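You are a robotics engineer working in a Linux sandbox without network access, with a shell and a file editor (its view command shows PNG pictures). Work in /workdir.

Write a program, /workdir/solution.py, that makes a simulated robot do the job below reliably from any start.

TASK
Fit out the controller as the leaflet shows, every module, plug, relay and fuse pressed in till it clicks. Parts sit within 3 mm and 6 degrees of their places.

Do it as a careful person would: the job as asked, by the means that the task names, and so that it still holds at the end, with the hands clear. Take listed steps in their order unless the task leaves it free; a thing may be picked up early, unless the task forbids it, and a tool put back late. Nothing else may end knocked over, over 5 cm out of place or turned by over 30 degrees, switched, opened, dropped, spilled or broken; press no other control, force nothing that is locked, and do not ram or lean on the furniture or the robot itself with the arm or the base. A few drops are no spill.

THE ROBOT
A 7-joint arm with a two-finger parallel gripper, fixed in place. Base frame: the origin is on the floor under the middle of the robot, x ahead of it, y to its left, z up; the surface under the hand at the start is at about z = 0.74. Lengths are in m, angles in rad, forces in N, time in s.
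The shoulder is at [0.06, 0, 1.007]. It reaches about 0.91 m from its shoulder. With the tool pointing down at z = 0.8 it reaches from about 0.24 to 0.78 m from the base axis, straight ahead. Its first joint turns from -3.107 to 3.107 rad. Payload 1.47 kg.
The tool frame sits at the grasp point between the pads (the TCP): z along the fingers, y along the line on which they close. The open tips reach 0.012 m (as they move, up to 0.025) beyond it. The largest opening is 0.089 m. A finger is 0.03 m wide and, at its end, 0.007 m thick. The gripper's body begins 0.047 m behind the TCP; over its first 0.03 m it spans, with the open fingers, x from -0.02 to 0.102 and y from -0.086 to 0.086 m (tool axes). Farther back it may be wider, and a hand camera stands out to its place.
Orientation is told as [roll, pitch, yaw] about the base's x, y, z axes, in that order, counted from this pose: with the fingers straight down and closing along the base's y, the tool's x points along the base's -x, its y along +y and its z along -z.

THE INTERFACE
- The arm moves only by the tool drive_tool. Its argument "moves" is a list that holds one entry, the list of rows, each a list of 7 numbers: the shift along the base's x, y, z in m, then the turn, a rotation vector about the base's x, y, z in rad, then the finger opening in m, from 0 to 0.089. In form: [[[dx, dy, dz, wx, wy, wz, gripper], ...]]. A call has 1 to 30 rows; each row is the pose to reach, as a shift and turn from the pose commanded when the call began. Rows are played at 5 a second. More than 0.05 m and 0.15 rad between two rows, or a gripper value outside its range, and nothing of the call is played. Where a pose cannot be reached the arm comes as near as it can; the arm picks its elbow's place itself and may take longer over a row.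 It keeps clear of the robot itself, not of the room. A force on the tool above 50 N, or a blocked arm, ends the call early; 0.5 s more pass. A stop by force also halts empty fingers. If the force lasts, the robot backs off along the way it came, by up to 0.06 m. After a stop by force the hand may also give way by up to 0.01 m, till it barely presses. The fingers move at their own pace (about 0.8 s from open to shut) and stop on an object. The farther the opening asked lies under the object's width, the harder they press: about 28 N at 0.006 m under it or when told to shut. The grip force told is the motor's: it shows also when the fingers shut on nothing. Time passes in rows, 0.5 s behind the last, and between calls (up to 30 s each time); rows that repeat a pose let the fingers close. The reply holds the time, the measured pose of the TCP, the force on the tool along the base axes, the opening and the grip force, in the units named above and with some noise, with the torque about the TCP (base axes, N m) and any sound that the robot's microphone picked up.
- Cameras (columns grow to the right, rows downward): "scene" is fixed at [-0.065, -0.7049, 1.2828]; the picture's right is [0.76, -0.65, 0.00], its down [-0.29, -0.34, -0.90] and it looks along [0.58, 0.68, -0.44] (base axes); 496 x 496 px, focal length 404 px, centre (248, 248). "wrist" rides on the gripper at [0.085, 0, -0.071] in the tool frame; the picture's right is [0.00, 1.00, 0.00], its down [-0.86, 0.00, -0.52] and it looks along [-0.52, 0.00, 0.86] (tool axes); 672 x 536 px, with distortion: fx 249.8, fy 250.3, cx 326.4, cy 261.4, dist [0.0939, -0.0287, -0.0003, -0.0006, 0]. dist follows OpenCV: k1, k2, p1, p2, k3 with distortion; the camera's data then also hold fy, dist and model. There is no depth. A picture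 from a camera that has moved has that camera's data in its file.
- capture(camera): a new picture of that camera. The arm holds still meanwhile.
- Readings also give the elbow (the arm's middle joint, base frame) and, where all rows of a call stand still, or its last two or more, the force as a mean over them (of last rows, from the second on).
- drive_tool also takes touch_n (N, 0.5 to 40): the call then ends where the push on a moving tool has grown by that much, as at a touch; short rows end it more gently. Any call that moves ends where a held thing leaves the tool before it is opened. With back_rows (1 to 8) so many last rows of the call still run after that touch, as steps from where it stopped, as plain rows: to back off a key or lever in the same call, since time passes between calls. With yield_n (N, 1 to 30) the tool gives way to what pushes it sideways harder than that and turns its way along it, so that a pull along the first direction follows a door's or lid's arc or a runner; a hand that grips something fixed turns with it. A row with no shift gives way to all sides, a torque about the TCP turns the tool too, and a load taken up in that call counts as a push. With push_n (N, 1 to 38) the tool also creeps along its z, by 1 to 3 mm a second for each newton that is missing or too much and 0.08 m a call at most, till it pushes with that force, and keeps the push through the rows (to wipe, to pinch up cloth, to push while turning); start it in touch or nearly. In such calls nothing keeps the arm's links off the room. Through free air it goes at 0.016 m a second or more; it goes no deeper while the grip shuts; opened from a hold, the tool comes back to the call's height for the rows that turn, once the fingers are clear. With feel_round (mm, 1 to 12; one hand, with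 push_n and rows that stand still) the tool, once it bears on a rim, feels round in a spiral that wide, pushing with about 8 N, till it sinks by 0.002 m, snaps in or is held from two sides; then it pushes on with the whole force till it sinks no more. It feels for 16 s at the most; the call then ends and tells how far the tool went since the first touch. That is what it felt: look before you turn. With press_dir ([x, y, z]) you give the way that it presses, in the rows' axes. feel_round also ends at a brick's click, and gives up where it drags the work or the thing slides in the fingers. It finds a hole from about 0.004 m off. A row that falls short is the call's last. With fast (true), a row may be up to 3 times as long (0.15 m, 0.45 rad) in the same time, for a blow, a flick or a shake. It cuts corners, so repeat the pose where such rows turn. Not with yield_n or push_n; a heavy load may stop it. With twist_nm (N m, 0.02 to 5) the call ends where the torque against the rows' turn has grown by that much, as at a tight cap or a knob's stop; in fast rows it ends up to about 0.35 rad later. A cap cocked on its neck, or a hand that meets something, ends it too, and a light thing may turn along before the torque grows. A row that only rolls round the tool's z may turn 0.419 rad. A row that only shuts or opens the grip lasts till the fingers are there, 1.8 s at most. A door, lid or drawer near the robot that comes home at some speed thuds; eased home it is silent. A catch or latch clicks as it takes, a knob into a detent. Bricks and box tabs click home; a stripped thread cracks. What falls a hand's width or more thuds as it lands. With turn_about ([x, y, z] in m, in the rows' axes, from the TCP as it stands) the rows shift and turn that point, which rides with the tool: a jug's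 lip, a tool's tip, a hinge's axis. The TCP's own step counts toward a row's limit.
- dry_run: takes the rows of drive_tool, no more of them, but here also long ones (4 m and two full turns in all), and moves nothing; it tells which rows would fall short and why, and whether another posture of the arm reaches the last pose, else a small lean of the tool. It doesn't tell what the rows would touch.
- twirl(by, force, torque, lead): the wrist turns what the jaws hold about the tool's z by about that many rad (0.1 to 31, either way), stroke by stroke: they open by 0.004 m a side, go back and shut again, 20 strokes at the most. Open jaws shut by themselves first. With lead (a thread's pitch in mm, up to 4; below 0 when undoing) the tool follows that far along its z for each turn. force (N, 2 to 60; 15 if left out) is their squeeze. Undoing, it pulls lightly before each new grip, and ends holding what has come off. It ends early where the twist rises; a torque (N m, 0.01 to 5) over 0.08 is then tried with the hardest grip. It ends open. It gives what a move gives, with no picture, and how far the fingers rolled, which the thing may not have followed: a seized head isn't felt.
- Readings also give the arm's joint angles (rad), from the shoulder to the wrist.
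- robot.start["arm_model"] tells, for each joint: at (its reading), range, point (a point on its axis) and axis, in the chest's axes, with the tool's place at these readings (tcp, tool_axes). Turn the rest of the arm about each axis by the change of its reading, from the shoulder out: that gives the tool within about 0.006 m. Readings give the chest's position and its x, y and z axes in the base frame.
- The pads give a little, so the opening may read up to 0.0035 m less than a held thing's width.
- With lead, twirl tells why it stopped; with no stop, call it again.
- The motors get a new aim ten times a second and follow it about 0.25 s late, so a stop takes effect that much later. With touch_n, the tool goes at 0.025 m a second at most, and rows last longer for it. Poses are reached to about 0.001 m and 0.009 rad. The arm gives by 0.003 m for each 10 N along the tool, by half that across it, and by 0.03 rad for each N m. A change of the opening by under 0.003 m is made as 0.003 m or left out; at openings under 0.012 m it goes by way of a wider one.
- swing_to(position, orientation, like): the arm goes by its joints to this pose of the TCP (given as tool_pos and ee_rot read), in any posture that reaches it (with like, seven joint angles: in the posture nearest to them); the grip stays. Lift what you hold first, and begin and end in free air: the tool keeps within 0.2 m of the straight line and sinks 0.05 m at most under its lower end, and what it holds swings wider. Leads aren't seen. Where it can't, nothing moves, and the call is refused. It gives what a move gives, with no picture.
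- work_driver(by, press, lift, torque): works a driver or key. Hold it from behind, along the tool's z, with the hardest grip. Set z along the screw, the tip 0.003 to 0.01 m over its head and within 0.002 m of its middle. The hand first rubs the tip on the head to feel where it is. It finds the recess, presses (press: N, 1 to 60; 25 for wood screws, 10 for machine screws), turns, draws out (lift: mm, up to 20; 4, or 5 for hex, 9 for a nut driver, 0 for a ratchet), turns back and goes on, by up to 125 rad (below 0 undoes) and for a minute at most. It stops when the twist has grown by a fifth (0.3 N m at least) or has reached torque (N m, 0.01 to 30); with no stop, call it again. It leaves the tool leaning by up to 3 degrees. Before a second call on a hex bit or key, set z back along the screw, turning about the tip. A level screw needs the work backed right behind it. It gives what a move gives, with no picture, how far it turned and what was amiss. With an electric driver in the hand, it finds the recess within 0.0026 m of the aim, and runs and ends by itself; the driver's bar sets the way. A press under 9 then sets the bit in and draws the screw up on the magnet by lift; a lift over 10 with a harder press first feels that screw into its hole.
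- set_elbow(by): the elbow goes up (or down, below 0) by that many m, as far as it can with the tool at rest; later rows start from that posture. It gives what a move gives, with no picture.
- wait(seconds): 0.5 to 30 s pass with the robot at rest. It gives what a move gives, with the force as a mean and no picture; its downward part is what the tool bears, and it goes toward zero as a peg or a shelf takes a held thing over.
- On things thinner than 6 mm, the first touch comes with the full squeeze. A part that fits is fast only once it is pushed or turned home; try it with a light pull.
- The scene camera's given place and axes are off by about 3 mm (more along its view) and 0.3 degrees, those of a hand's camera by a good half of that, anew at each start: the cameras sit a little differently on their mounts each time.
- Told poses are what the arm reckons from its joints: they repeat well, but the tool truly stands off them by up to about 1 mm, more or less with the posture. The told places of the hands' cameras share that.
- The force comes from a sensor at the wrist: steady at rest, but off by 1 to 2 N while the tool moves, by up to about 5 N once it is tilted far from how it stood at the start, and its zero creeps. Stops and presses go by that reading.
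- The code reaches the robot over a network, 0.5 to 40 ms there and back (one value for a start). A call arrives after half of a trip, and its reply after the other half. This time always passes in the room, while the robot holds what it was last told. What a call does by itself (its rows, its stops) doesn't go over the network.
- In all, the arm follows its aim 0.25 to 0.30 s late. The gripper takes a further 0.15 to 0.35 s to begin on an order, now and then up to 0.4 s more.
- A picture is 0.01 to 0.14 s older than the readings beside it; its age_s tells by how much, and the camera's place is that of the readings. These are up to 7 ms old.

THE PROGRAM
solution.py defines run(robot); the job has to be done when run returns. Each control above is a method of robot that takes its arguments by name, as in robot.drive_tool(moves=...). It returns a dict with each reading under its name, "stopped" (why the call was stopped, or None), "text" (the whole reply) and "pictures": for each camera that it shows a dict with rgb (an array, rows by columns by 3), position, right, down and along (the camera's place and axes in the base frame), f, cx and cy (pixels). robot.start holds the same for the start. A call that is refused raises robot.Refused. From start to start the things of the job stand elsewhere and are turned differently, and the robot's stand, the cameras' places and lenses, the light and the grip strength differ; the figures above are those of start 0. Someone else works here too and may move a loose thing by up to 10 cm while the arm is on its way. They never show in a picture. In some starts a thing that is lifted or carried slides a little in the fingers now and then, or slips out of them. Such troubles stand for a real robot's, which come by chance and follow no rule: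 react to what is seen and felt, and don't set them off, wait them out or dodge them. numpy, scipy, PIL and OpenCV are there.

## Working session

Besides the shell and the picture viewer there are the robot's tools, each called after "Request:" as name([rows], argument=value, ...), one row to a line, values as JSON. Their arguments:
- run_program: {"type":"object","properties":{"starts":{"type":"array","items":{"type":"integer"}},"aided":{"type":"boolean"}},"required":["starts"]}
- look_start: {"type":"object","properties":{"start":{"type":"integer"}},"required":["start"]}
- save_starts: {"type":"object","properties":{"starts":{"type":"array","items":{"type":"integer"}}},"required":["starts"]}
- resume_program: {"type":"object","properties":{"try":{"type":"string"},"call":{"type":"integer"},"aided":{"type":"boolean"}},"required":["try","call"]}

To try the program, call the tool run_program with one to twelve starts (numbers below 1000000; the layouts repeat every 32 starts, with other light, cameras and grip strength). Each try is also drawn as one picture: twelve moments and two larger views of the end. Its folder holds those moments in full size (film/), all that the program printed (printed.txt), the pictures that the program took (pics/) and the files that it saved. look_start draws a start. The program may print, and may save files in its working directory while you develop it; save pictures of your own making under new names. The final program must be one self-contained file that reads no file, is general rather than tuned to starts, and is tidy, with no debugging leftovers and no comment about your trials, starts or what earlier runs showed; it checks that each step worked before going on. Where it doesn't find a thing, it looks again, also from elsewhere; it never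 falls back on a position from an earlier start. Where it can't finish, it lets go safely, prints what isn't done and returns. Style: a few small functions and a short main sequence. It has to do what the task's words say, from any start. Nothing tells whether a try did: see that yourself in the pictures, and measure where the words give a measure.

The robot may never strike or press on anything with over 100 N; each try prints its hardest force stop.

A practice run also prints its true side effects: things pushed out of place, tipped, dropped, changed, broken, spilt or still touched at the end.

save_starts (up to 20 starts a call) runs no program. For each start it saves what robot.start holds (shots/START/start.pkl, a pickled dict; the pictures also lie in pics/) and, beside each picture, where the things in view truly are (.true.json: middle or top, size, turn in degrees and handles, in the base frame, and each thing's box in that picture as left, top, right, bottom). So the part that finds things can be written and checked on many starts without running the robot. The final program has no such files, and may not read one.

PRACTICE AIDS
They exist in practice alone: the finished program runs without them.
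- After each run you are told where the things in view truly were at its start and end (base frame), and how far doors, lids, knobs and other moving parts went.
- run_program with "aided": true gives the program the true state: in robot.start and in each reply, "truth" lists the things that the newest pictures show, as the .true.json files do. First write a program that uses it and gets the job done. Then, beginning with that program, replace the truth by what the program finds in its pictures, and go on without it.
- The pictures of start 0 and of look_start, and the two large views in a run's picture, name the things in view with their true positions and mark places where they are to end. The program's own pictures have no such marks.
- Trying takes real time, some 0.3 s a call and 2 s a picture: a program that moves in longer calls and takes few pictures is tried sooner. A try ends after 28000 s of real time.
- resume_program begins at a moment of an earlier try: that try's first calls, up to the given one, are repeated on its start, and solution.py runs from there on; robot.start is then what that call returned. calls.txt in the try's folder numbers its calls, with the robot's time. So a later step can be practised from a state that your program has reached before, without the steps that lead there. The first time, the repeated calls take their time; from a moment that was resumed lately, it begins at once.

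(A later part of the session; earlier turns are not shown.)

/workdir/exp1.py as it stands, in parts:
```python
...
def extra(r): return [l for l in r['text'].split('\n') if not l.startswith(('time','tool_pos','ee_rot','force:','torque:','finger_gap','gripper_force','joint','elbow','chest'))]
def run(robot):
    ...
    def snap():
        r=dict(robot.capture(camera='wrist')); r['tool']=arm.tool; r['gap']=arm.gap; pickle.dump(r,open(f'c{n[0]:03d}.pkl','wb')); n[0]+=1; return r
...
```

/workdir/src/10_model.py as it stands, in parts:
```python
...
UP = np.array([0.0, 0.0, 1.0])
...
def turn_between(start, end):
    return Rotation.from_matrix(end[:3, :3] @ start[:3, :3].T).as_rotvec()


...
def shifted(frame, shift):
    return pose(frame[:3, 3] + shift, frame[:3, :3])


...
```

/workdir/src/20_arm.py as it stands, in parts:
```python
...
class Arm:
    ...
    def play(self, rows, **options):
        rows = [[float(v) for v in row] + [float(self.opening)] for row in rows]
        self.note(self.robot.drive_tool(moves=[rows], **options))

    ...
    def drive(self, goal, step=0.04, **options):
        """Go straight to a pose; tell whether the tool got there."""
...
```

Request:
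run_program(starts=[1], aided=true)

```text
start 1: the program ran to its end; ended at 635 s after 529 calls; force stops 0; side effects: none; picture: runs/009_start1/film.png
truly, at the start (base frame, m): grey power module middle [0.786, 0.333, 0.771], turned -66.0 degrees; orange supply plug middle [0.516, -0.227, 0.753], turned -77.0 degrees; black processor module middle [0.727, -0.252, 0.771], turned -115.0 degrees; purple memory key middle [0.473, 0.427, 0.753], turned -109.0 degrees; blue input module middle [0.659, 0.352, 0.771], turned -80.0 degrees; blue terminal plug middle [0.565, 0.309, 0.753], turned -84.0 degrees; red output module middle [0.788, -0.349, 0.771], turned -75.0 degrees; red terminal plug middle [0.463, -0.27, 0.753], turned -102.0 degrees; yellow analogue module middle [0.678, -0.379, 0.771], turned -107.0 degrees; yellow terminal plug middle [0.589, -0.335, 0.753], turned -114.0 degrees; green bus module middle [0.66, 0.215, 0.771], turned -76.0 degrees; green terminal plug middle [0.574, 0.232, 0.753], turned -59.0 degrees; plug-in relay middle [0.413, 0.32, 0.758], turned -84.0 degrees; plug-in relay middle [0.394, -0.168, 0.758], turned -114.0 degrees; plug-in relay middle [0.405, 0.258, 0.758], turned -86.0 degrees; plug-in relay middle [0.366, -0.239, 0.758], turned -54.0 degrees
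truly, at the end (base frame, m): grey power module middle [0.646, 0.116, 0.787], turned -90.0 degrees; orange supply plug middle [0.631, 0.116, 0.828], turned -88.0 degrees; black processor module middle [0.646, 0.048, 0.787], turned -90.0 degrees; purple memory key middle [0.628, 0.048, 0.825], turned -90.0 degrees; blue input module middle [0.646, -0.01, 0.787], turned -90.0 degrees; blue terminal plug middle [0.628, -0.01, 0.825], turned -90.0 degrees; red output module middle [0.645, -0.062, 0.789], turned -89.0 degrees; red terminal plug middle [0.632, -0.062, 0.83], turned -91.0 degrees; yellow analogue module middle [0.644, -0.114, 0.792], turned -90.0 degrees; yellow terminal plug middle [0.63, -0.115, 0.832], turned -90.0 degrees; green bus module middle [0.646, -0.166, 0.787], turned -90.0 degrees; green terminal plug middle [0.632, -0.166, 0.829], turned -91.0 degrees; plug-in relay middle [0.539, 0.132, 0.776], turned -90.0 degrees; plug-in relay middle [0.539, 0.086, 0.776], turned -90.0 degrees; plug-in relay middle [0.539, 0.04, 0.776], turned -90.0 degrees; plug-in relay middle [0.539, -0.006, 0.777], turned -90.0 degrees
0.83] -91.0 16 [0.812, 0.847]
== yellow plug pitch 0.05 True gap 0.0161 19.1 [0.2 0.1 0.5] ['mean force: [0.13, 0.19, 0.38]']
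 lift True 0.0161 []
 carry True 0.0161 []
  8/12.8/6 6/12.6/8 4/12.6/11 2/12.6/14 0/12.6/17 -1/12.5/19 -2/12.2/20 -3/11.6/21 -4/10.7/22 -5/10.2/22 -6/8.7/22 -7/8.5/22 -8/8.2/24 -9/7.6/25 -10/5.6/23 -11/5.2/23 lateral [-9.1  2.1]
  end [0.63, -0.115, 0.832] -90.0 19 [0.814, 0.85]
== green plug pitch 0.05 True gap 0.0161 19.5 [0.1 0.2 0.2] ['mean force: [0.07, 0.21, 0.26]']
 lift True 0.0161 []
 carry True 0.0161 []
   [-4.   7.1  2.   0.2 13.3] ['heard: snap']
  8/11.6/6 6/11.5/8 4/11.4/9 2/11.3/12 0/11.3/16 -1/11.2/17 -2/11.1/18 -3/10.8/19 -4/7.1/13 -5/6.7/14 -6/6.2/15 -7/6.2/15 -8/6.0/17 -9/5.7/18 -10/5.1/19 -11/5.0/21 lateral [-2.9  1.6]
  end [0.632, -0.166, 0.829] -91.0 13 [0.812, 0.845]
== relay pitch 0.15 True gap 0.022 27.4 [0.2 0.2 0.2] ['mean force: [0.27, 0.24, 0.22]']
 lift True 0.022 []
 carry True 0.022 []
   [-8.  -1.2 -8.7 -0.1 14. ] ['heard: snap']
  9/9.3/-0 7/8.2/0 5/5.8/0 3/6.2/6 1/5.5/9 0/5.2/10 -1/5.1/11 -2/5.1/13 -3/4.8/14 -4/4.3/17 -5/4.1/18 -6/4.0/19 -7/2.0/18 -8/-1.2/14 -9/-1.2/16 -10/-1.2/18 -11/-1.2/20 lateral [-11.6  -1.1]
  end [0.539, 0.132, 0.776] -90.0 0 [0.758, 0.795]
== relay pitch 0.15 True gap 0.022 27.2 [0.5 0.3 0.1] ['mean force: [0.41, 0.22, 0.18]']
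 lift True 0.022 []
 carry True 0.022 []
   [-6.  -0.4 -6.4 -2.2 12.6] ['heard: snap']
  9/9.6/0 7/7.2/-0 5/6.3/4 3/6.1/6 1/5.5/11 0/5.2/12 -1/5.0/15 -2/5.0/15 -3/3.5/14 -4/3.0/16 -5/2.9/17 -6/-0.4/13 -7/-0.4/15 -8/-0.4/17 -9/-0.4/19 -10/-0.4/21 -11/-0.4/23 lateral [-10.1  -3.7]
  end [0.539, 0.086, 0.776] -90.0 0 [0.758, 0.795]
== relay pitch 0.15 True gap 0.022 27.1 [0.5 0.3 0.5] ['mean force: [0.59, 0.38, 0.42]']
 lift True 0.022 []
 carry True 0.022 []
   [-7.  -0.4 -8.9  1.8 13.7] ['heard: snap']
  9/9.3/-0 7/7.4/-0 5/6.0/2 3/6.5/7 1/5.7/10 0/5.6/12 -1/5.4/13 -2/5.1/16 -3/5.0/17 -4/5.0/17 -5/3.0/16 -6/2.8/18 -7/-0.4/14 -8/-0.4/16 -9/-0.4/18 -10/-0.4/20 -11/-0.4/23 lateral [-13.4   1.5]
  end [0.539, 0.04, 0.776] -90.0 0 [0.758, 0.795]
== relay pitch 0.15 True gap 0.022 27.2 [0.6 0.5 0.2] ['mean force: [0.44, 0.41, 0.28]']
 lift True 0.022 []
 carry True 0.022 []
   [-4.   2.9 -7.5  0.3 14.4] ['heard: snap']
  9/10.0/3 7/9.2/5 5/8.7/8 3/8.3/10 1/7.9/14 0/6.5/14 -1/6.4/15 -2/6.1/16 -3/6.0/18 -4/2.9/14 -5/2.9/16 -6/2.9/16 -7/2.9/18 -8/2.9/20 -9/2.9/22 -10/2.9/24 -11/2.8/26 lateral [-13.7   0.5]
  end [0.539, -0.006, 0.777] -90.0 1 [0.758, 0.795]
```

```bash
cd /workdir && ls && cat src/10_model.py && cat src/20_arm.py && cat exp1.py
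```

```text
ba.py
cam4.npy
dims.py
dims2.py
dims3.py
dims4.py
exp1.py
lib0.py
lib1.py
pics
runs
shots
solution.py
src
start0
v
viz.py
"""Fit out the controller: modules, supply plug and key, terminal plugs, relays, fuses."""
import itertools
from collections import namedtuple

import cv2
import numpy as np
from scipy import ndimage
from scipy.optimize import least_squares
from scipy.spatial.transform import Rotation

MM = 0.001
TABLE = 0.74
UP = np.array([0.0, 0.0, 1.0])

# ---------------------------------------------------------------- geometry

Box = namedtuple("Box", "pose half")


def pose(position=(0, 0, 0), axes=np.eye(3)):
    matrix = np.eye(4)
    matrix[:3, :3], matrix[:3, 3] = axes, position
    return matrix


def turn(vector):
    return Rotation.from_rotvec(vector).as_matrix()


def turn_between(start, end):
    return Rotation.from_matrix(end[:3, :3] @ start[:3, :3].T).as_rotvec()


def inverse(frame):
    return pose(-frame[:3, 3] @ frame[:3, :3], frame[:3, :3].T)


def apply(frame, points):
    return np.asarray(points) @ frame[:3, :3].T + frame[:3, 3]


def shifted(frame, shift):
    return pose(frame[:3, 3] + shift, frame[:3, :3])


def unit(vectors):
    return vectors / (np.linalg.norm(vectors, axis=-1, keepdims=True) + 1e-12)


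def heading(vector):
    return np.arctan2(vector[1], vector[0])


def span(low, high):
    """The box between two corners given in mm."""
    low, high = np.array(low) * MM, np.array(high) * MM
    return Box(pose((low + high) / 2), np.abs(high - low) / 2)


def placed(frame, boxes):
    return [Box(frame @ box.pose, box.half) for box in boxes]


def corners(box):
    return apply(box.pose, np.array(list(itertools.product((-1, 1), repeat=3))) * box.half)


def surface(box, step):
    """Points on a box's faces, about a step apart."""
    ticks = [np.linspace(-1, 1, int(2 * h / step) + 2) for h in box.half]
    grid = np.stack(np.meshgrid(*ticks), -1).reshape(-1, 3)
    return apply(box.pose, grid[np.abs(grid).max(1) == 1] * box.half)


def distances(points, box):
    """How far points lie outside a box (below 0 inside it)."""
    over = np.abs(apply(inverse(box.pose), points)) - box.half
    return np.linalg.norm(np.maximum(over, 0), axis=-1) + np.minimum(over.max(-1), 0)


def clearance(points, boxes):
    """The least distance from any of the points to any of the boxes, 0.05 at most."""
    low, high = points.min(0), points.max(0)
    least = 0.05
    for box in boxes:
        reach = np.abs(box.pose[:3, :3]) @ box.half + least
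        if np.all(box.pose[:3, 3] + reach > low) and np.all(box.pose[:3, 3] - reach < high):
            least = min(least, distances(points, box).min())
    return least


def hidden(eye, points, boxes):
    """Which points have a box between them and the eye."""
    blocked = np.zeros(len(points), bool)
    for box in boxes:
        origin = apply(inverse(box.pose), eye)
        ray = (points - eye) @ box.pose[:3, :3] + 1e-12
        a, b = (-box.half - origin) / ray, (box.half - origin) / ray
        enter, leave = np.minimum(a, b).max(1), np.maximum(a, b).min(1)
        blocked |= (enter < leave) & (enter < 1) & (leave > 0)
    return blocked


# ---------------------------------------------------------------- the kit and the leaflet's steps
# A part's frame is at its middle: x towards the board's rear, z up. The board's frame is on the
# table under the middle of the module row. Sizes and seats (the middle of a foot) are in mm.

Kind = namedtuple("Kind", "name family colour size depth seats")


def module(name, colour, width, y):
    return Kind(name, "module", colour, np.array([80, width, 56]) * MM, 10 * MM, [(0, y, 16)])


def plug(name, colour, length, width, y):
    return Kind(name, "plug", colour, np.array([length, width, 26]) * MM, 7 * MM, [(-16, y, 72)])


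def fuse(name, colour, y):
    return Kind(name, "fuse", colour, np.array([28, 14, 28]) * MM, 8 * MM, [(-105, y, 18)])


RELAY = Kind("relay", "relay", "relay", np.array([28, 22, 36]) * MM, 8 * MM,
             [(-105, y, 18) for y in (152, 106, 60, 14, -32)])
STEPS = [
    [module("power module", "grey", 48, 136), module("processor module", "black", 40, 68)],
    [module("input module", "blue", 28, 10), module("output module", "red", 28, -42),
     module("analogue module", "yellow", 28, -94), module("bus module", "green", 28, -146)],
    [plug("supply plug", "orange", 28, 16, 136), plug("memory key", "purple", 22, 14, 68)],
    [plug("blue plug", "blue", 36, 16, 10), plug("red plug", "red", 36, 16, -42),
     plug("yellow plug", "yellow", 36, 16, -94), plug("green plug", "green", 36, 16, -146)],
    [RELAY],
    [fuse("1 A fuse", "brown", -80), fuse("2 A fuse", "pink", -119), fuse("4 A fuse", "teal", -158)],
]
KINDS = [kind for step in STEPS for kind in step]
BOARD = [span((-140, -183, 0), (58, 183, 3)), span((-62, -170, 0), (46, 170, 16)),
         span((-44, -164, 0), (44, 164, 26)), span((-123, -169, 0), (-87, 167, 26))]


def bulk(kind):
    """The boxes that a part fills, in its own frame."""
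    boxes = [Box(pose(), kind.size / 2)]
    if kind.family == "module":
        boxes += [socket_frame(kind), span((40, -4, -28), (43, 4, -4))]
    return boxes


def socket_frame(kind):
    """The collar on a module's top that takes its plug."""
    guest = next(k for k in KINDS if k.family == "plug" and k.seats[0][1] == kind.seats[0][1])
    x, y = guest.size[:2] / MM / 2 + 3.3
    return span((-16 - x, -y, 28), (-16 + x, y, 35))


def seat_pose(board, kind, seat):
    return board @ pose(np.array(seat) * MM + UP * kind.size[2] / 2)


# ---------------------------------------------------------------- the hand and the arm

OPEN = 0.089
LEVEL = np.diag([-1.0, 1.0, -1.0])
CAMERA = np.array([0.085, 0.0, -0.071])
SHOULDER = np.array([0.06, 0.0, 1.007])


class Trouble(Exception):
    """A step did not work out as planned."""


def attitude(yaw, pitch):
    """Tool axes with the camera ahead along yaw and the fingers leaning ahead by pitch."""
    return Rotation.from_euler("ZY", [yaw, -pitch]).as_matrix() @ np.diag([1.0, -1.0, -1.0])


def tip_length(gap):
    """How far the fingertips reach beyond the TCP; they swing on links."""
    return np.sqrt(0.055 ** 2 - (gap / 2 - 0.009) ** 2) - 0.030


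def finger_boxes(gap):
    y, tip = gap / 2 / MM, tip_length(gap) / MM
    pieces = [(15.5, y, y + 7, tip - 42, tip), (9.5, y, y + 13.5, tip - 45, tip - 12),
              (16, y, y + 18, tip - 58, tip - 40), (12, y, y + 32, tip - 72, tip - 55)]
    return [span((-x, side * inner, top), (x, side * outer, end))
            for x, inner, outer, top, end in pieces for side in (-1, 1)]


def body_boxes(gap):
    y = gap / 2 / MM + 44
    return [span((-8, -y, -85), (8, y, -52)), span((-22, -52, -80), (22, 52, -47)),
            span((-38, -52, -160), (38, 52, -80)), span((-58, -22, -120), (-30, 22, -72)),
            span((-44, -44, -260), (44, 44, -160))]


CAMERA_BOXES = [span((76, -16, -98), (112, 16, -61)), span((35, -8, -125), (80, 8, -85))]


def stretch(tool):
    """The distance from the shoulder to the wrist; the arm is straight at 0.649."""
    flange = tool[:3, 3] - 0.247 * tool[:3, 2] - SHOULDER
    along = flange @ tool[:3, 2]
    return np.hypot(along, np.sqrt(flange @ flange - along ** 2) - 0.076)


class Kinematics:
    """The arm's joints, as told at the start."""

    def __init__(self, start):
        model, chest = start["arm_model"], np.array(start["chest position"])
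        self.at = np.array(model["at"])
        self.range = np.array(model["range"])
        self.points, self.axes = np.array(model["point"]) + chest, unit(np.array(model["axis"]))
        self.tool = pose(np.array(model["tcp"]) + chest,
                         Rotation.from_matrix(np.transpose(model["tool_axes"])).as_matrix())

    def forward(self, joints):
        frame, axes, points = pose(), [], []
        for axis, point, spin in zip(self.axes, self.points, turn(self.axes * (joints - self.at)[:, None])):
            axes.append(frame[:3, :3] @ axis)
            points.append(apply(frame, point))
            frame = frame @ pose(point - spin @ point, spin)
        tool = frame @ self.tool
        return tool, np.vstack([np.cross(axes, tool[:3, 3] - points).T, np.transpose(axes)])

    def solve(self, goal):
        """Joints for a tool pose with the elbow up and the wrist untwisted, or None."""
        bearing = heading(goal[:3, 3] - 0.247 * goal[:3, 2] - SHOULDER)
        yaw = heading([-goal[1, 1], goal[0, 1]])
        joints = np.array([bearing, 0.2, 0, 1.6, 0, 1.2, (bearing - yaw + np.pi) % (2 * np.pi) - np.pi])
        ease = np.array([1, 1, 0.3, 1, 0.6, 1, 1])
        for _ in range(60):
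            tool, jacobian = self.forward(joints)
            error = np.r_[goal[:3, 3] - tool[:3, 3], turn_between(tool, goal)]
            if np.abs(error).max() < 3e-4:
                inside = (joints > self.range[:, 0] + 0.1) & (joints < self.range[:, 1] - 0.1)
                return joints if inside.all() else None
            jacobian = jacobian * ease
            step = ease * (jacobian.T @ np.linalg.solve(jacobian @ jacobian.T + 1e-4 * np.eye(6), error))
            joints = joints + step * min(1, 0.3 / np.abs(step).max())
        return None


class Arm:
    """Moves the tool to poses of the base frame and keeps the newest readings."""

    def __init__(self, robot):
        self.robot, self.kinematics = robot, Kinematics(robot.start)
        self.opening = min(OPEN, robot.start["finger_gap"])
        self.note(robot.start)
        self.aim = self.tool

    def note(self, reply):
        self.reply = reply
        self.tool = pose(reply["tool_pos"], Rotation.from_euler("xyz", reply["ee_rot"]).as_matrix() @ LEVEL)
        self.gap, self.force = reply["finger_gap"], np.array(reply["force"])

    def play(self, rows, **options):
        rows = [[float(v) for v in row] + [float(self.opening)] for row in rows]
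        self.note(self.robot.drive_tool(moves=[rows], **options))

    def is_at(self, goal):
        return (np.linalg.norm(goal[:3, 3] - self.tool[:3, 3]) < 0.003
                and np.linalg.norm(turn_between(self.tool, goal)) < 0.03)

    def drive(self, goal, step=0.04, **options):
        """Go straight to a pose; tell whether the tool got there."""
        way = np.r_[goal[:3, 3] - self.tool[:3, 3], turn_between(self.aim, goal)]
        count = int(max(np.linalg.norm(way[:3]) / step, np.linalg.norm(way[3:]) / 0.13)) + 1
        count = min(count, 29)
        self.play([way * k / count for k in range(1, count + 1)] + [way], **options)
        arrived = self.is_at(goal) and not self.reply["stopped"]
        self.aim = goal if arrived else self.tool
        return arrived

    def swing(self, goal):
        """Go to a pose by the joints, into the plain posture; tell whether the tool got there."""
        joints = self.kinematics.solve(goal)
        if joints is None:
            return False
        angles = Rotation.from_matrix(goal[:3, :3] @ LEVEL).as_euler("xyz")
        try:
            self.note(self.robot.swing_to(position=goal[:3, 3].tolist(), orientation=angles.tolist(),
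                                          like=joints.tolist()))
        except self.robot.Refused:
            return False
        arrived = self.is_at(goal) and not self.reply["stopped"]
        self.aim = goal if arrived else self.tool
        return arrived

    def set_fingers(self, opening):
        self.opening = float(np.clip(opening, 0, OPEN))
        self.play([np.zeros(6)])


import pickle
np.set_printoptions(precision=2,suppress=True,linewidth=200)
NAMES={'grey power module':'power module','orange supply plug':'supply plug','black processor module':'processor module','purple memory key':'memory key','blue input module':'input module','blue terminal plug':'blue plug','red output module':'output module','red terminal plug':'red plug','yellow analogue module':'analogue module','yellow terminal plug':'yellow plug','green bus module':'bus module','green terminal plug':'green plug','plug-in relay':'relay'}
def tpose(t,kind):
    R=turn(UP*np.radians(t['yaw']+90)); p=np.array(t['centre']); p[2]=t['foot_top_z'][0]+kind.size[2]/2
    if kind.family=='module': p=p-R[:,0]*0.0015
    return pose(p,R)
def extra(r): return [l for l in r['text'].split('\n') if not l.startswith(('time','tool_pos','ee_rot','force:','torque:','finger_gap','gripper_force','joint','elbow','chest'))]
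def run(robot):
    arm=Arm(robot); board=pose([0.645,-0.02,TABLE]); n=[0]
    def snap():
        r=dict(robot.capture(camera='wrist')); r['tool']=arm.tool; r['gap']=arm.gap; pickle.dump(r,open(f'c{n[0]:03d}.pkl','wb')); n[0]+=1; return r
    arm.swing(pose([0.5,0,0.95],attitude(0,0.2)))
    T=robot.start['truth']
    todo=[(k,0) for k in KINDS[:12]]+[(RELAY,i) for i in range(4)]
    for kind,si in todo:
        idx=[i for i,t in enumerate(T) if NAMES[t['name']]==kind.name][si]
        def plan(t):
            P=tpose(t,kind); yaw=heading(P[:3,0])
            for pitch in np.arange(0.15 if kind is RELAY else 0.05,0.9,0.05):
                R=attitude(yaw,pitch); H=kind.size[2]
                zt=max(kind.depth+0.003+0.0155*np.sin(pitch),H-0.026)
                tip=P[:3,3]+UP*(zt-H/2)+P[:3,0]*(H-zt)/2*np.tan(pitch)
                G=pose(tip-R[:,2]*tip_length(kind.size[1]),R)
                if stretch(G)<0.635 and stretch(shifted(G,UP*0.1))<0.638: return P,G,pitch
            return None,None,None
        P,G,pitch=plan(T[idx])
        if G is None: print('skip',kind.name); continue
        arm.set_fingers(kind.size[1]+0.014)
        arm.swing(shifted(G,UP*0.1)); T=snap()['truth']; P,G,pitch=plan(T[idx]); arm.drive(shifted(G,UP*0.06))
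        ok=arm.drive(G,touch_n=6); snap()
        arm.set_fingers(kind.size[1]-0.008); held=inverse(arm.tool)@P; held[1,3]=0
        print('==',kind.name,'pitch',round(pitch,2),ok,'gap',arm.gap,arm.reply['gripper_force'],arm.force,extra(arm.reply)); snap()
        up=shifted(G,UP*0.105); ok=arm.drive(up); print(' lift',ok,arm.gap,extra(arm.reply))
        S=seat_pose(board,kind,kind.seats[si])@inverse(held)
        over=shifted(S,UP*(up[2,3]-S[2,3]+(0.01 if kind.family=='plug' else 0)))
        ok=arm.swing(over); print(' carry',ok,arm.gap,extra(arm.reply))
        arm.drive(shifted(S,UP*(kind.depth+0.004))); snap()
        log=[]
        for d in np.r_[np.arange(kind.depth+0.001,0,-0.002),np.arange(0,-0.012,-0.001)]:
            arm.play([np.r_[0,0,d-(log[-1][0]/1000 if log else kind.depth+0.004),0,0,0]]*3)
            log.append((d*1000,(arm.tool[2,3]-S[2,3])*1000,*arm.force)); e=[x for x in extra(arm.reply) if 'mean' not in x]
            if e: print('  ',np.array(log[-1]),e)
            if arm.force[2]>32 or any('click' in x for x in e): break
        print('  '+' '.join(f'{a:.0f}/{b:.1f}/{z:.0f}' for a,b,x,y,z in log),'lateral',arm.force[:2])
        arm.aim=arm.tool
        arm.drive(shifted(arm.tool,UP*max(0,arm.force[2])*0.0003)); arm.set_fingers(kind.size[1]+0.008); arm.drive(over); T=snap()['truth']; print('  end',T[idx]['centre'],T[idx]['yaw'],T[idx]['tilt'],T[idx]['foot_top_z'])
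```

```bash
cd /workdir && cat runs/009_start1/printed.txt | head -230; ls runs/009_start1 | head -30; cat viz.py
```

```text
== power module pitch 0.4 True gap 0.048 27.7 [0.6 0.6 0.2] ['mean force: [0.36, 0.29, 0.2]']
 lift True 0.048 []
 carry True 0.048 []
  11/14.7/4 9/14.5/7 7/14.1/10 5/13.1/12 3/13.1/15 1/13.0/18 0/12.9/19 -1/12.8/21 -2/12.6/22 -3/12.1/24 -4/11.5/25 -5/11.0/24 -6/10.6/26 -7/9.7/25 -8/9.0/26 -9/8.2/26 -10/7.7/27 -11/7.3/27 lateral [-17.2  -3.7]
  end [0.643, 0.116, 0.791] -90.0 6 [0.756, 0.827]
== processor module pitch 0.05 True gap 0.04 27.1 [0.  0.3 0. ] ['mean force: [0.01, 0.27, -0.03]']
 lift True 0.04 []
 carry True 0.04 []
   [-7.   0.6 -8.9 -0.7 13.3] ['heard: snap']
  11/11.3/-1 9/9.1/-2 7/8.3/2 5/8.1/5 3/8.0/7 1/7.8/10 0/7.8/12 -1/7.6/13 -2/7.3/15 -3/7.0/15 -4/6.8/16 -5/6.7/19 -6/6.5/21 -7/0.6/13 -8/0.5/14 -9/0.0/15 -10/0.0/15 -11/-0.1/17 lateral [-8.8 -0.4]
  end [0.646, 0.048, 0.788] -90.0 0 [0.756, 0.819]
== input module pitch 0.05 True gap 0.0279 27.0 [0.1 0.2 0.2] ['mean force: [0.0, 0.14, 0.16]']
 lift True 0.0279 []
 carry True 0.0279 []
   [-8.   0.6 -7.2  3.1 13.6] ['heard: snap']
  11/10.3/-1 9/9.2/-0 7/7.9/1 5/7.4/3 3/7.2/6 1/7.0/9 0/6.9/11 -1/6.9/12 -2/6.5/15 -3/6.4/16 -4/6.4/16 -5/6.4/18 -6/6.3/20 -7/6.3/21 -8/0.6/14 -9/0.5/15 -10/-0.0/16 -11/-0.0/18 lateral [-9.   2.6]
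  end [0.646, -0.01, 0.788] -90.0 0 [0.756, 0.819]
== output module pitch 0.6 True gap 0.0279 27.6 [0.5 0.8 0.3] ['mean force: [0.61, 0.81, 0.33]']
 lift True 0.0279 []
 carry True 0.0279 []
  11/10.5/-1 9/8.9/-1 7/8.8/3 5/8.6/6 3/8.5/8 1/8.4/11 0/8.4/14 -1/8.1/15 -2/7.9/17 -3/7.8/18 -4/7.7/19 -5/7.5/21 -6/7.3/22 -7/7.2/24 -8/7.1/24 -9/6.8/25 -10/6.3/26 -11/6.0/27 lateral [-18.7   2.2]
  end [0.641, -0.062, 0.794] -90.0 10 [0.756, 0.832]
== analogue module pitch 0.1 True gap 0.0279 27.5 [0.3 0.4 0.4] ['mean force: [0.4, 0.43, 0.25]']
 lift True 0.0279 []
 carry True 0.0279 []
  11/11.9/-1 9/9.6/-1 7/7.9/1 5/7.9/4 3/7.8/8 1/7.7/11 0/7.6/12 -1/7.5/14 -2/7.5/16 -3/7.4/17 -4/7.3/19 -5/7.2/19 -6/7.1/20 -7/6.9/22 -8/6.6/23 -9/6.1/25 -10/5.7/27 -11/4.8/27 lateral [-19.9   4.8]
  end [0.642, -0.114, 0.793] -90.0 8 [0.756, 0.83]
== bus module pitch 0.05 True gap 0.0279 27.8 [0.2 0.5 0.3] ['mean force: [0.26, 0.48, 0.15]']
 lift True 0.0279 []
 carry True 0.0279 []
  11/11.2/-1 9/9.2/-1 7/7.8/1 5/7.4/3 3/7.2/6 1/7.1/9 0/7.0/11 -1/7.0/11 -2/6.9/13 -3/6.8/14 -4/6.8/16 -5/6.7/18 -6/6.7/20 -7/6.7/21 -8/6.6/23 -9/6.5/25 -10/6.2/26 -11/5.0/27 lateral [-17.4   8. ]
  end [0.642, -0.166, 0.793] -90.0 8 [0.756, 0.829]
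== supply plug pitch 0.05 True gap 0.0161 18.8 [0.2 0.2 0.2] ['mean force: [0.16, 0.4, 0.19]']
 lift True 0.0161 []
 carry True 0.0161 []
   [-2.   7.5  0.5 -0.4 11.2] ['heard: snap']
  8/10.0/3 6/10.3/6 4/10.3/8 2/10.3/12 0/10.4/14 -1/10.3/15 -2/7.5/11 -3/7.3/12 -4/7.0/12 -5/6.4/13 -6/6.4/14 -7/6.4/16 -8/6.4/17 -9/6.3/19 -10/6.2/20 -11/5.9/21 lateral [-4.2 -1.7]
  end [0.631, 0.116, 0.828] -88.0 18 [0.812, 0.845]
== memory key pitch 0.05 True gap 0.0139 18.8 [-0.1  0.2  0.2] ['mean force: [0.0, 0.21, 0.1]']
 lift True 0.0139 []
 carry True 0.0139 []
   [-6.  -0.3 -6.1  0.6 10.5] ['heard: snap']
  8/8.2/0 6/7.6/4 4/6.1/5 2/6.0/7 0/5.9/11 -1/5.3/11 -2/5.2/12 -3/3.6/11 -4/3.2/13 -5/3.0/14 -6/-0.3/10 -7/-0.3/13 -8/-0.3/15 -9/-0.3/16 -10/-0.3/18 -11/-0.4/19 lateral [-11.4   0.1]
  end [0.628, 0.048, 0.825] -90.0 0 [0.812, 0.838]
== blue plug pitch 0.05 True gap 0.0161 18.9 [0.1 0.1 0.2] ['mean force: [0.16, 0.15, 0.17]']
 lift True 0.0161 []
 carry True 0.0161 []
   [-3.   3.6 -7.9  1.1 12.3] ['heard: snap']
  8/11.6/7 6/10.8/8 4/9.7/12 2/9.6/15 0/9.5/17 -1/9.2/18 -2/9.2/20 -3/3.6/12 -4/3.6/14 -5/3.6/15 -6/3.6/17 -7/3.6/18 -8/3.5/19 -9/3.3/21 -10/3.2/22 -11/3.1/23 lateral [-13.7   0.8]
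  end [0.628, -0.01, 0.825] -90.0 0 [0.812, 0.838]
== red plug pitch 0.05 True gap 0.0161 19.4 [0.  0.3 0.5] ['mean force: [0.05, 0.35, 0.4]']
 lift True 0.0161 []
 carry True 0.0161 []
   [-10.    5.6   0.6   0.6  18.5] ['heard: snap']
  8/12.3/6 6/12.0/8 4/12.0/10 2/11.6/12 0/11.1/14 -1/11.0/14 -2/10.7/15 -3/10.6/17 -4/10.4/18 -5/10.0/20 -6/9.6/21 -7/8.9/22 -8/8.4/22 -9/6.0/19 -10/5.6/18 -11/5.5/20 lateral [0.7 1.3]
  end [0.632, -0.062, 0.83] -91.0 16 [0.812, 0.847]
== yellow plug pitch 0.05 True gap 0.0161 19.1 [0.2 0.1 0.5] ['mean force: [0.13, 0.19, 0.38]']
 lift True 0.0161 []
 carry True 0.0161 []
  8/12.8/6 6/12.6/8 4/12.6/11 2/12.6/14 0/12.6/17 -1/12.5/19 -2/12.2/20 -3/11.6/21 -4/10.7/22 -5/10.2/22 -6/8.7/22 -7/8.5/22 -8/8.2/24 -9/7.6/25 -10/5.6/23 -11/5.2/23 lateral [-9.1  2.1]
  end [0.63, -0.115, 0.832] -90.0 19 [0.814, 0.85]
== green plug pitch 0.05 True gap 0.0161 19.5 [0.1 0.2 0.2] ['mean force: [0.07, 0.21, 0.26]']
 lift True 0.0161 []
 carry True 0.0161 []
   [-4.   7.1  2.   0.2 13.3] ['heard: snap']
  8/11.6/6 6/11.5/8 4/11.4/9 2/11.3/12 0/11.3/16 -1/11.2/17 -2/11.1/18 -3/10.8/19 -4/7.1/13 -5/6.7/14 -6/6.2/15 -7/6.2/15 -8/6.0/17 -9/5.7/18 -10/5.1/19 -11/5.0/21 lateral [-2.9  1.6]
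  end [0.632, -0.166, 0.829] -91.0 13 [0.812, 0.845]
== relay pitch 0.15 True gap 0.022 27.4 [0.2 0.2 0.2] ['mean force: [0.27, 0.24, 0.22]']
 lift True 0.022 []
 carry True 0.022 []
   [-8.  -1.2 -8.7 -0.1 14. ] ['heard: snap']
  9/9.3/-0 7/8.2/0 5/5.8/0 3/6.2/6 1/5.5/9 0/5.2/10 -1/5.1/11 -2/5.1/13 -3/4.8/14 -4/4.3/17 -5/4.1/18 -6/4.0/19 -7/2.0/18 -8/-1.2/14 -9/-1.2/16 -10/-1.2/18 -11/-1.2/20 lateral [-11.6  -1.1]
  end [0.539, 0.132, 0.776] -90.0 0 [0.758, 0.795]
== relay pitch 0.15 True gap 0.022 27.2 [0.5 0.3 0.1] ['mean force: [0.41, 0.22, 0.18]']
 lift True 0.022 []
 carry True 0.022 []
   [-6.  -0.4 -6.4 -2.2 12.6] ['heard: snap']
  9/9.6/0 7/7.2/-0 5/6.3/4 3/6.1/6 1/5.5/11 0/5.2/12 -1/5.0/15 -2/5.0/15 -3/3.5/14 -4/3.0/16 -5/2.9/17 -6/-0.4/13 -7/-0.4/15 -8/-0.4/17 -9/-0.4/19 -10/-0.4/21 -11/-0.4/23 lateral [-10.1  -3.7]
  end [0.539, 0.086, 0.776] -90.0 0 [0.758, 0.795]
== relay pitch 0.15 True gap 0.022 27.1 [0.5 0.3 0.5] ['mean force: [0.59, 0.38, 0.42]']
 lift True 0.022 []
 carry True 0.022 []
   [-7.  -0.4 -8.9  1.8 13.7] ['heard: snap']
  9/9.3/-0 7/7.4/-0 5/6.0/2 3/6.5/7 1/5.7/10 0/5.6/12 -1/5.4/13 -2/5.1/16 -3/5.0/17 -4/5.0/17 -5/3.0/16 -6/2.8/18 -7/-0.4/14 -8/-0.4/16 -9/-0.4/18 -10/-0.4/20 -11/-0.4/23 lateral [-13.4   1.5]
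  end [0.539, 0.04, 0.776] -90.0 0 [0.758, 0.795]
== relay pitch 0.15 True gap 0.022 27.2 [0.6 0.5 0.2] ['mean force: [0.44, 0.41, 0.28]']
 lift True 0.022 []
 carry True 0.022 []
   [-4.   2.9 -7.5  0.3 14.4] ['heard: snap']
  9/10.0/3 7/9.2/5 5/8.7/8 3/8.3/10 1/7.9/14 0/6.5/14 -1/6.4/15 -2/6.1/16 -3/6.0/18 -4/2.9/14 -5/2.9/16 -6/2.9/16 -7/2.9/18 -8/2.9/20 -9/2.9/22 -10/2.9/24 -11/2.8/26 lateral [-13.7   0.5]
  end [0.539, -0.006, 0.777] -90.0 1 [0.758, 0.795]
c000.pkl
c001.pkl
c002.pkl
c003.pkl
c004.pkl
c005.pkl
c006.pkl
c007.pkl
c008.pkl
c009.pkl
c010.pkl
c011.pkl
c012.pkl
c013.pkl
c014.pkl
c015.pkl
c016.pkl
c017.pkl
c018.pkl
c019.pkl
c020.pkl
c021.pkl
c022.pkl
c023.pkl
c024.pkl
c025.pkl
c026.pkl
c027.pkl
c028.pkl
c029.pkl
import pickle, cv2, numpy as np, json
def load(f):
    return pickle.load(open(f,'rb'))['pictures']['wrist']
def loadpng(f):
    c=json.load(open(f[:-4]+'.json')); c={k:(np.array(v) if isinstance(v,list) else v) for k,v in c.items()}
    c['rgb']=cv2.imread(f)[:,:,::-1].copy(); return c
def project(c,P):
    d=np.asarray(P,float)-c['position']
    z=d@c['along']; x=d@c['right']/z; y=d@c['down']/z
    k1,k2,p1,p2,k3=c.get('dist',[0]*5)
    r2=x*x+y*y; f=1+k1*r2+k2*r2*r2+k3*r2**3
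    xd=x*f+2*p1*x*y+p2*(r2+2*x*x); yd=y*f+p1*(r2+2*y*y)+2*p2*x*y
    u=np.stack([c['f']*xd+c['cx'],c.get('fy',c['f'])*yd+c['cy']],-1)
    u[(z<=0)|(r2>3.2)]=-1000
    return u
def ortho(c,o,ex,ey,w,h,res,interp=cv2.INTER_CUBIC):
    X,Y=np.meshgrid(np.arange(w)-w/2,np.arange(h)-h/2)
    P=np.array(o)+X[...,None]*res*np.array(ex)+Y[...,None]*res*np.array(ey)
    u=project(c,P).astype(np.float32)
    return cv2.remap(c['rgb'],u[...,0],u[...,1],interp)
def save(f,im): cv2.imwrite(f,np.ascontiguousarray(im[:,:,::-1]))
def ray(c,uv):
    uv=np.asarray(uv,float).reshape(-1,1,2)
    K=np.array([[c['f'],0,c['cx']],[0,c.get('fy',c['f']),c['cy']],[0,0,1]])
    xy=cv2.undistortPointsIter(uv,K,np.array(c.get('dist',[0.]*5)),None,None,(3,50,1e-9)).reshape(-1,2)
    return xy[:,:1]*c['right']+xy[:,1:]*c['down']+c['along']
def tri(obs):
    A=np.zeros((3,3));b=np.zeros(3)
    for c,uv in obs:
        d=ray(c,uv)[0]; d/=np.linalg.norm(d); M=np.eye(3)-np.outer(d,d); A+=M; b+=M@c['position']
    return np.linalg.solve(A,b)
```

```bash
cd /workdir && ls runs/009_start1 | tail; head -c 3000 runs/009_start1/calls.txt; grep -c . runs/009_start1/calls.txt
```

```text
c076.pkl
c077.pkl
c078.pkl
c079.pkl
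calls.txt
film
film.png
pics
printed.txt
solution.py
1 3.6 s swing_to
2 5.0 s drive_tool
3 7.5 s swing_to
4 7.5 s capture
5 8.7 s drive_tool
6 11.9 s drive_tool
7 11.9 s capture
8 13.9 s drive_tool
9 14.0 s capture
10 15.5 s drive_tool
11 17.7 s swing_to
12 18.9 s drive_tool
13 18.9 s capture
14 20.1 s drive_tool
15 21.3 s drive_tool
16 22.5 s drive_tool
17 23.7 s drive_tool
18 24.9 s drive_tool
19 26.1 s drive_tool
20 27.3 s drive_tool
21 28.5 s drive_tool
22 29.7 s drive_tool
23 30.9 s drive_tool
24 32.0 s drive_tool
25 33.2 s drive_tool
26 34.4 s drive_tool
27 35.6 s drive_tool
28 36.8 s drive_tool
29 38.0 s drive_tool
30 39.2 s drive_tool
31 40.4 s drive_tool
32 41.4 s drive_tool
33 43.4 s drive_tool
34 44.8 s drive_tool
35 44.9 s capture
36 45.7 s drive_tool
37 47.9 s swing_to
38 47.9 s capture
39 49.0 s drive_tool
40 52.2 s drive_tool
41 52.2 s capture
42 54.0 s drive_tool
43 54.1 s capture
44 55.6 s drive_tool
45 57.5 s swing_to
46 58.6 s drive_tool
47 58.7 s capture
48 59.9 s drive_tool
49 61.1 s drive_tool
50 62.3 s drive_tool
51 63.5 s drive_tool
52 64.7 s drive_tool
53 65.9 s drive_tool
54 67.0 s drive_tool
55 68.2 s drive_tool
56 69.4 s drive_tool
57 70.6 s drive_tool
58 71.8 s drive_tool
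59 73.0 s drive_tool
60 74.2 s drive_tool
61 75.4 s drive_tool
62 76.6 s drive_tool
63 77.8 s drive_tool
64 79.0 s drive_tool
65 80.2 s drive_tool
66 81.2 s drive_tool
67 83.2 s drive_tool
68 84.6 s drive_tool
69 84.6 s capture
70 85.8 s drive_tool
71 87.4 s swing_to
72 87.5 s capture
73 88.6 s drive_tool
74 91.8 s drive_tool
75 91.9 s capture
76 93.7 s drive_tool
77 93.8 s capture
78 95.2 s drive_tool
79 97.6 s swing_to
80 99.6 s drive_tool
81 99.6 s capture
82 100.8 s drive_tool
83 102.0 s drive_tool
84 103.2 s drive_tool
85 104.4 s drive_tool
86 105.6 s drive_tool
87 106.8 s drive_tool
88 108.0 s drive_tool
89 109.2 s drive_tool
90 110.4 s drive_tool
91 111.5 s drive_tool
92 112.8 s drive_tool
93 113.9 s drive_tool
94 115.1 s drive_tool
95 116.3 s drive_tool
96 117.5 s drive_tool
97 118.7 s drive_tool
98 119.9 s drive_tool
99 121.1 s drive_tool
100 122.1 s drive_tool
101 124.1 s drive_tool
102 125.5 s drive_tool
103 125.6 s capture
104 126.6 s drive_tool
105 129.3 s swing_to
106 129.3 s capture
107 131.4 s drive_tool
108 134.6 s drive_tool
109 134.6 s capture
110 136.8 s drive_tool
111 136.8 s capture
112 138.3 s drive_tool
113 140.8 s swing_to
114 142.0 s drive_tool
115 142.0 s capture
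116 143.2 s drive_tool
117 144.4 s drive_tool
118 145.6 s drive_tool
119 146.8 s drive_tool
120 148.0 s drive_tool
121 149.2 s drive_tool
122 150.4 s drive_tool
123 151.6 s drive_tool
124 152.8 s drive_tool
125 154.0 s drive_tool
126 155.2 s drive_tool
127 156.4 s drive_tool
128 157.6 s drive_tool
129 158.7 s drive_tool
130 159.9 s drive_tool
131 161.1 s drive_tool
132 162.3 s drive_tool
133 163.5 s drive_tool
134 164.5 s drive_tool
135 166.9 s drive_tool
136 168.3 s drive_tool
137 168.3 s capture
138 169.5 s drive_tool
139 172.7 s swing_to
140 172.8 s capture
141 174.1 s drive_tool
142 178.1 s drive_tool
143 178.1 s529
```

```bash
cd /workdir && python - <<'E'
s=open('exp1.py').read()
a=s.index("        log=[]\n"); b=s.index("        arm.aim=arm.tool\n")
new='''        log=[]
        arm.drive(shifted(S,-UP*0.002),touch_n=3)
        def st(): return f"[{' '.join(f'{v:.1f}' for v in (arm.tool[:3,3]-S[:3,3])*1000)}|{' '.join(f'{v:.1f}' for v in arm.force)}|{' '.join(f'{v:.2f}' for v in arm.reply['torque'])}|{np.degrees(turn_between(S,arm.tool)[1]):.1f}]"
        print('  touch',st(),extra(arm.reply))
        if MODE==0:
            for i in range(25):
                dz=0.002 if arm.force[2]<26 else 0
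                arm.play([np.r_[np.clip(arm.force[:2]*0.0004,-0.002,0.002),-dz,0,0,0]]*3); e=[x for x in extra(arm.reply) if 'mean' not in x]
                print('   ',st(),e)
                if e: break
        elif MODE==1:
            for n_ in (12,20,28):
                arm.play([np.zeros(6)]*8,push_n=n_,press_dir=[0,0,-1],yield_n=1.5); e=[x for x in extra(arm.reply) if 'mean' not in x]
                print('   ',st(),e)
                if any('snap' in x for x in e): break
        elif MODE==2:
            arm.play([np.zeros(6)]*8,push_n=28,press_dir=[0,0,-1],feel_round=2); e=[x for x in extra(arm.reply) if 'mean' not in x]
            print('   ',st(),e)
'''
s=s[:a]+new+s[b:]
s=s.replace("def run(robot):\n","def run(robot):\n    global MODE\n").replace("for kind,si in todo:\n","for kind,si in todo:\n        MODE=MODE0\n")
s=s.replace("r=dict(robot.capture(camera='wrist')); r['tool']=arm.tool; r['gap']=arm.gap; pickle.dump(r,open(f'c{n[0]:03d}.pkl','wb')); n[0]+=1; return r","return robot.capture(camera='wrist')")
s=s.replace("ok=arm.drive(G,touch_n=6); snap()","ok=arm.drive(G,touch_n=6)").replace("arm.force,extra(arm.reply)); snap()","arm.force)").replace("(kind.depth+0.004))); snap()","(kind.depth+0.004)))")
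s=s.replace("print(' lift',ok,arm.gap,extra(arm.reply))","").replace("print(' carry',ok,arm.gap,extra(arm.reply))","")
s=s.replace("for i in range(4)]","for i in range(2)]")
open('exp2.py','w').write(s)
E
(cat src/10_model.py src/20_arm.py exp2.py; echo "MODE0=0") > solution.py; python -m py_compile solution.py
```

```text
(no output)
```

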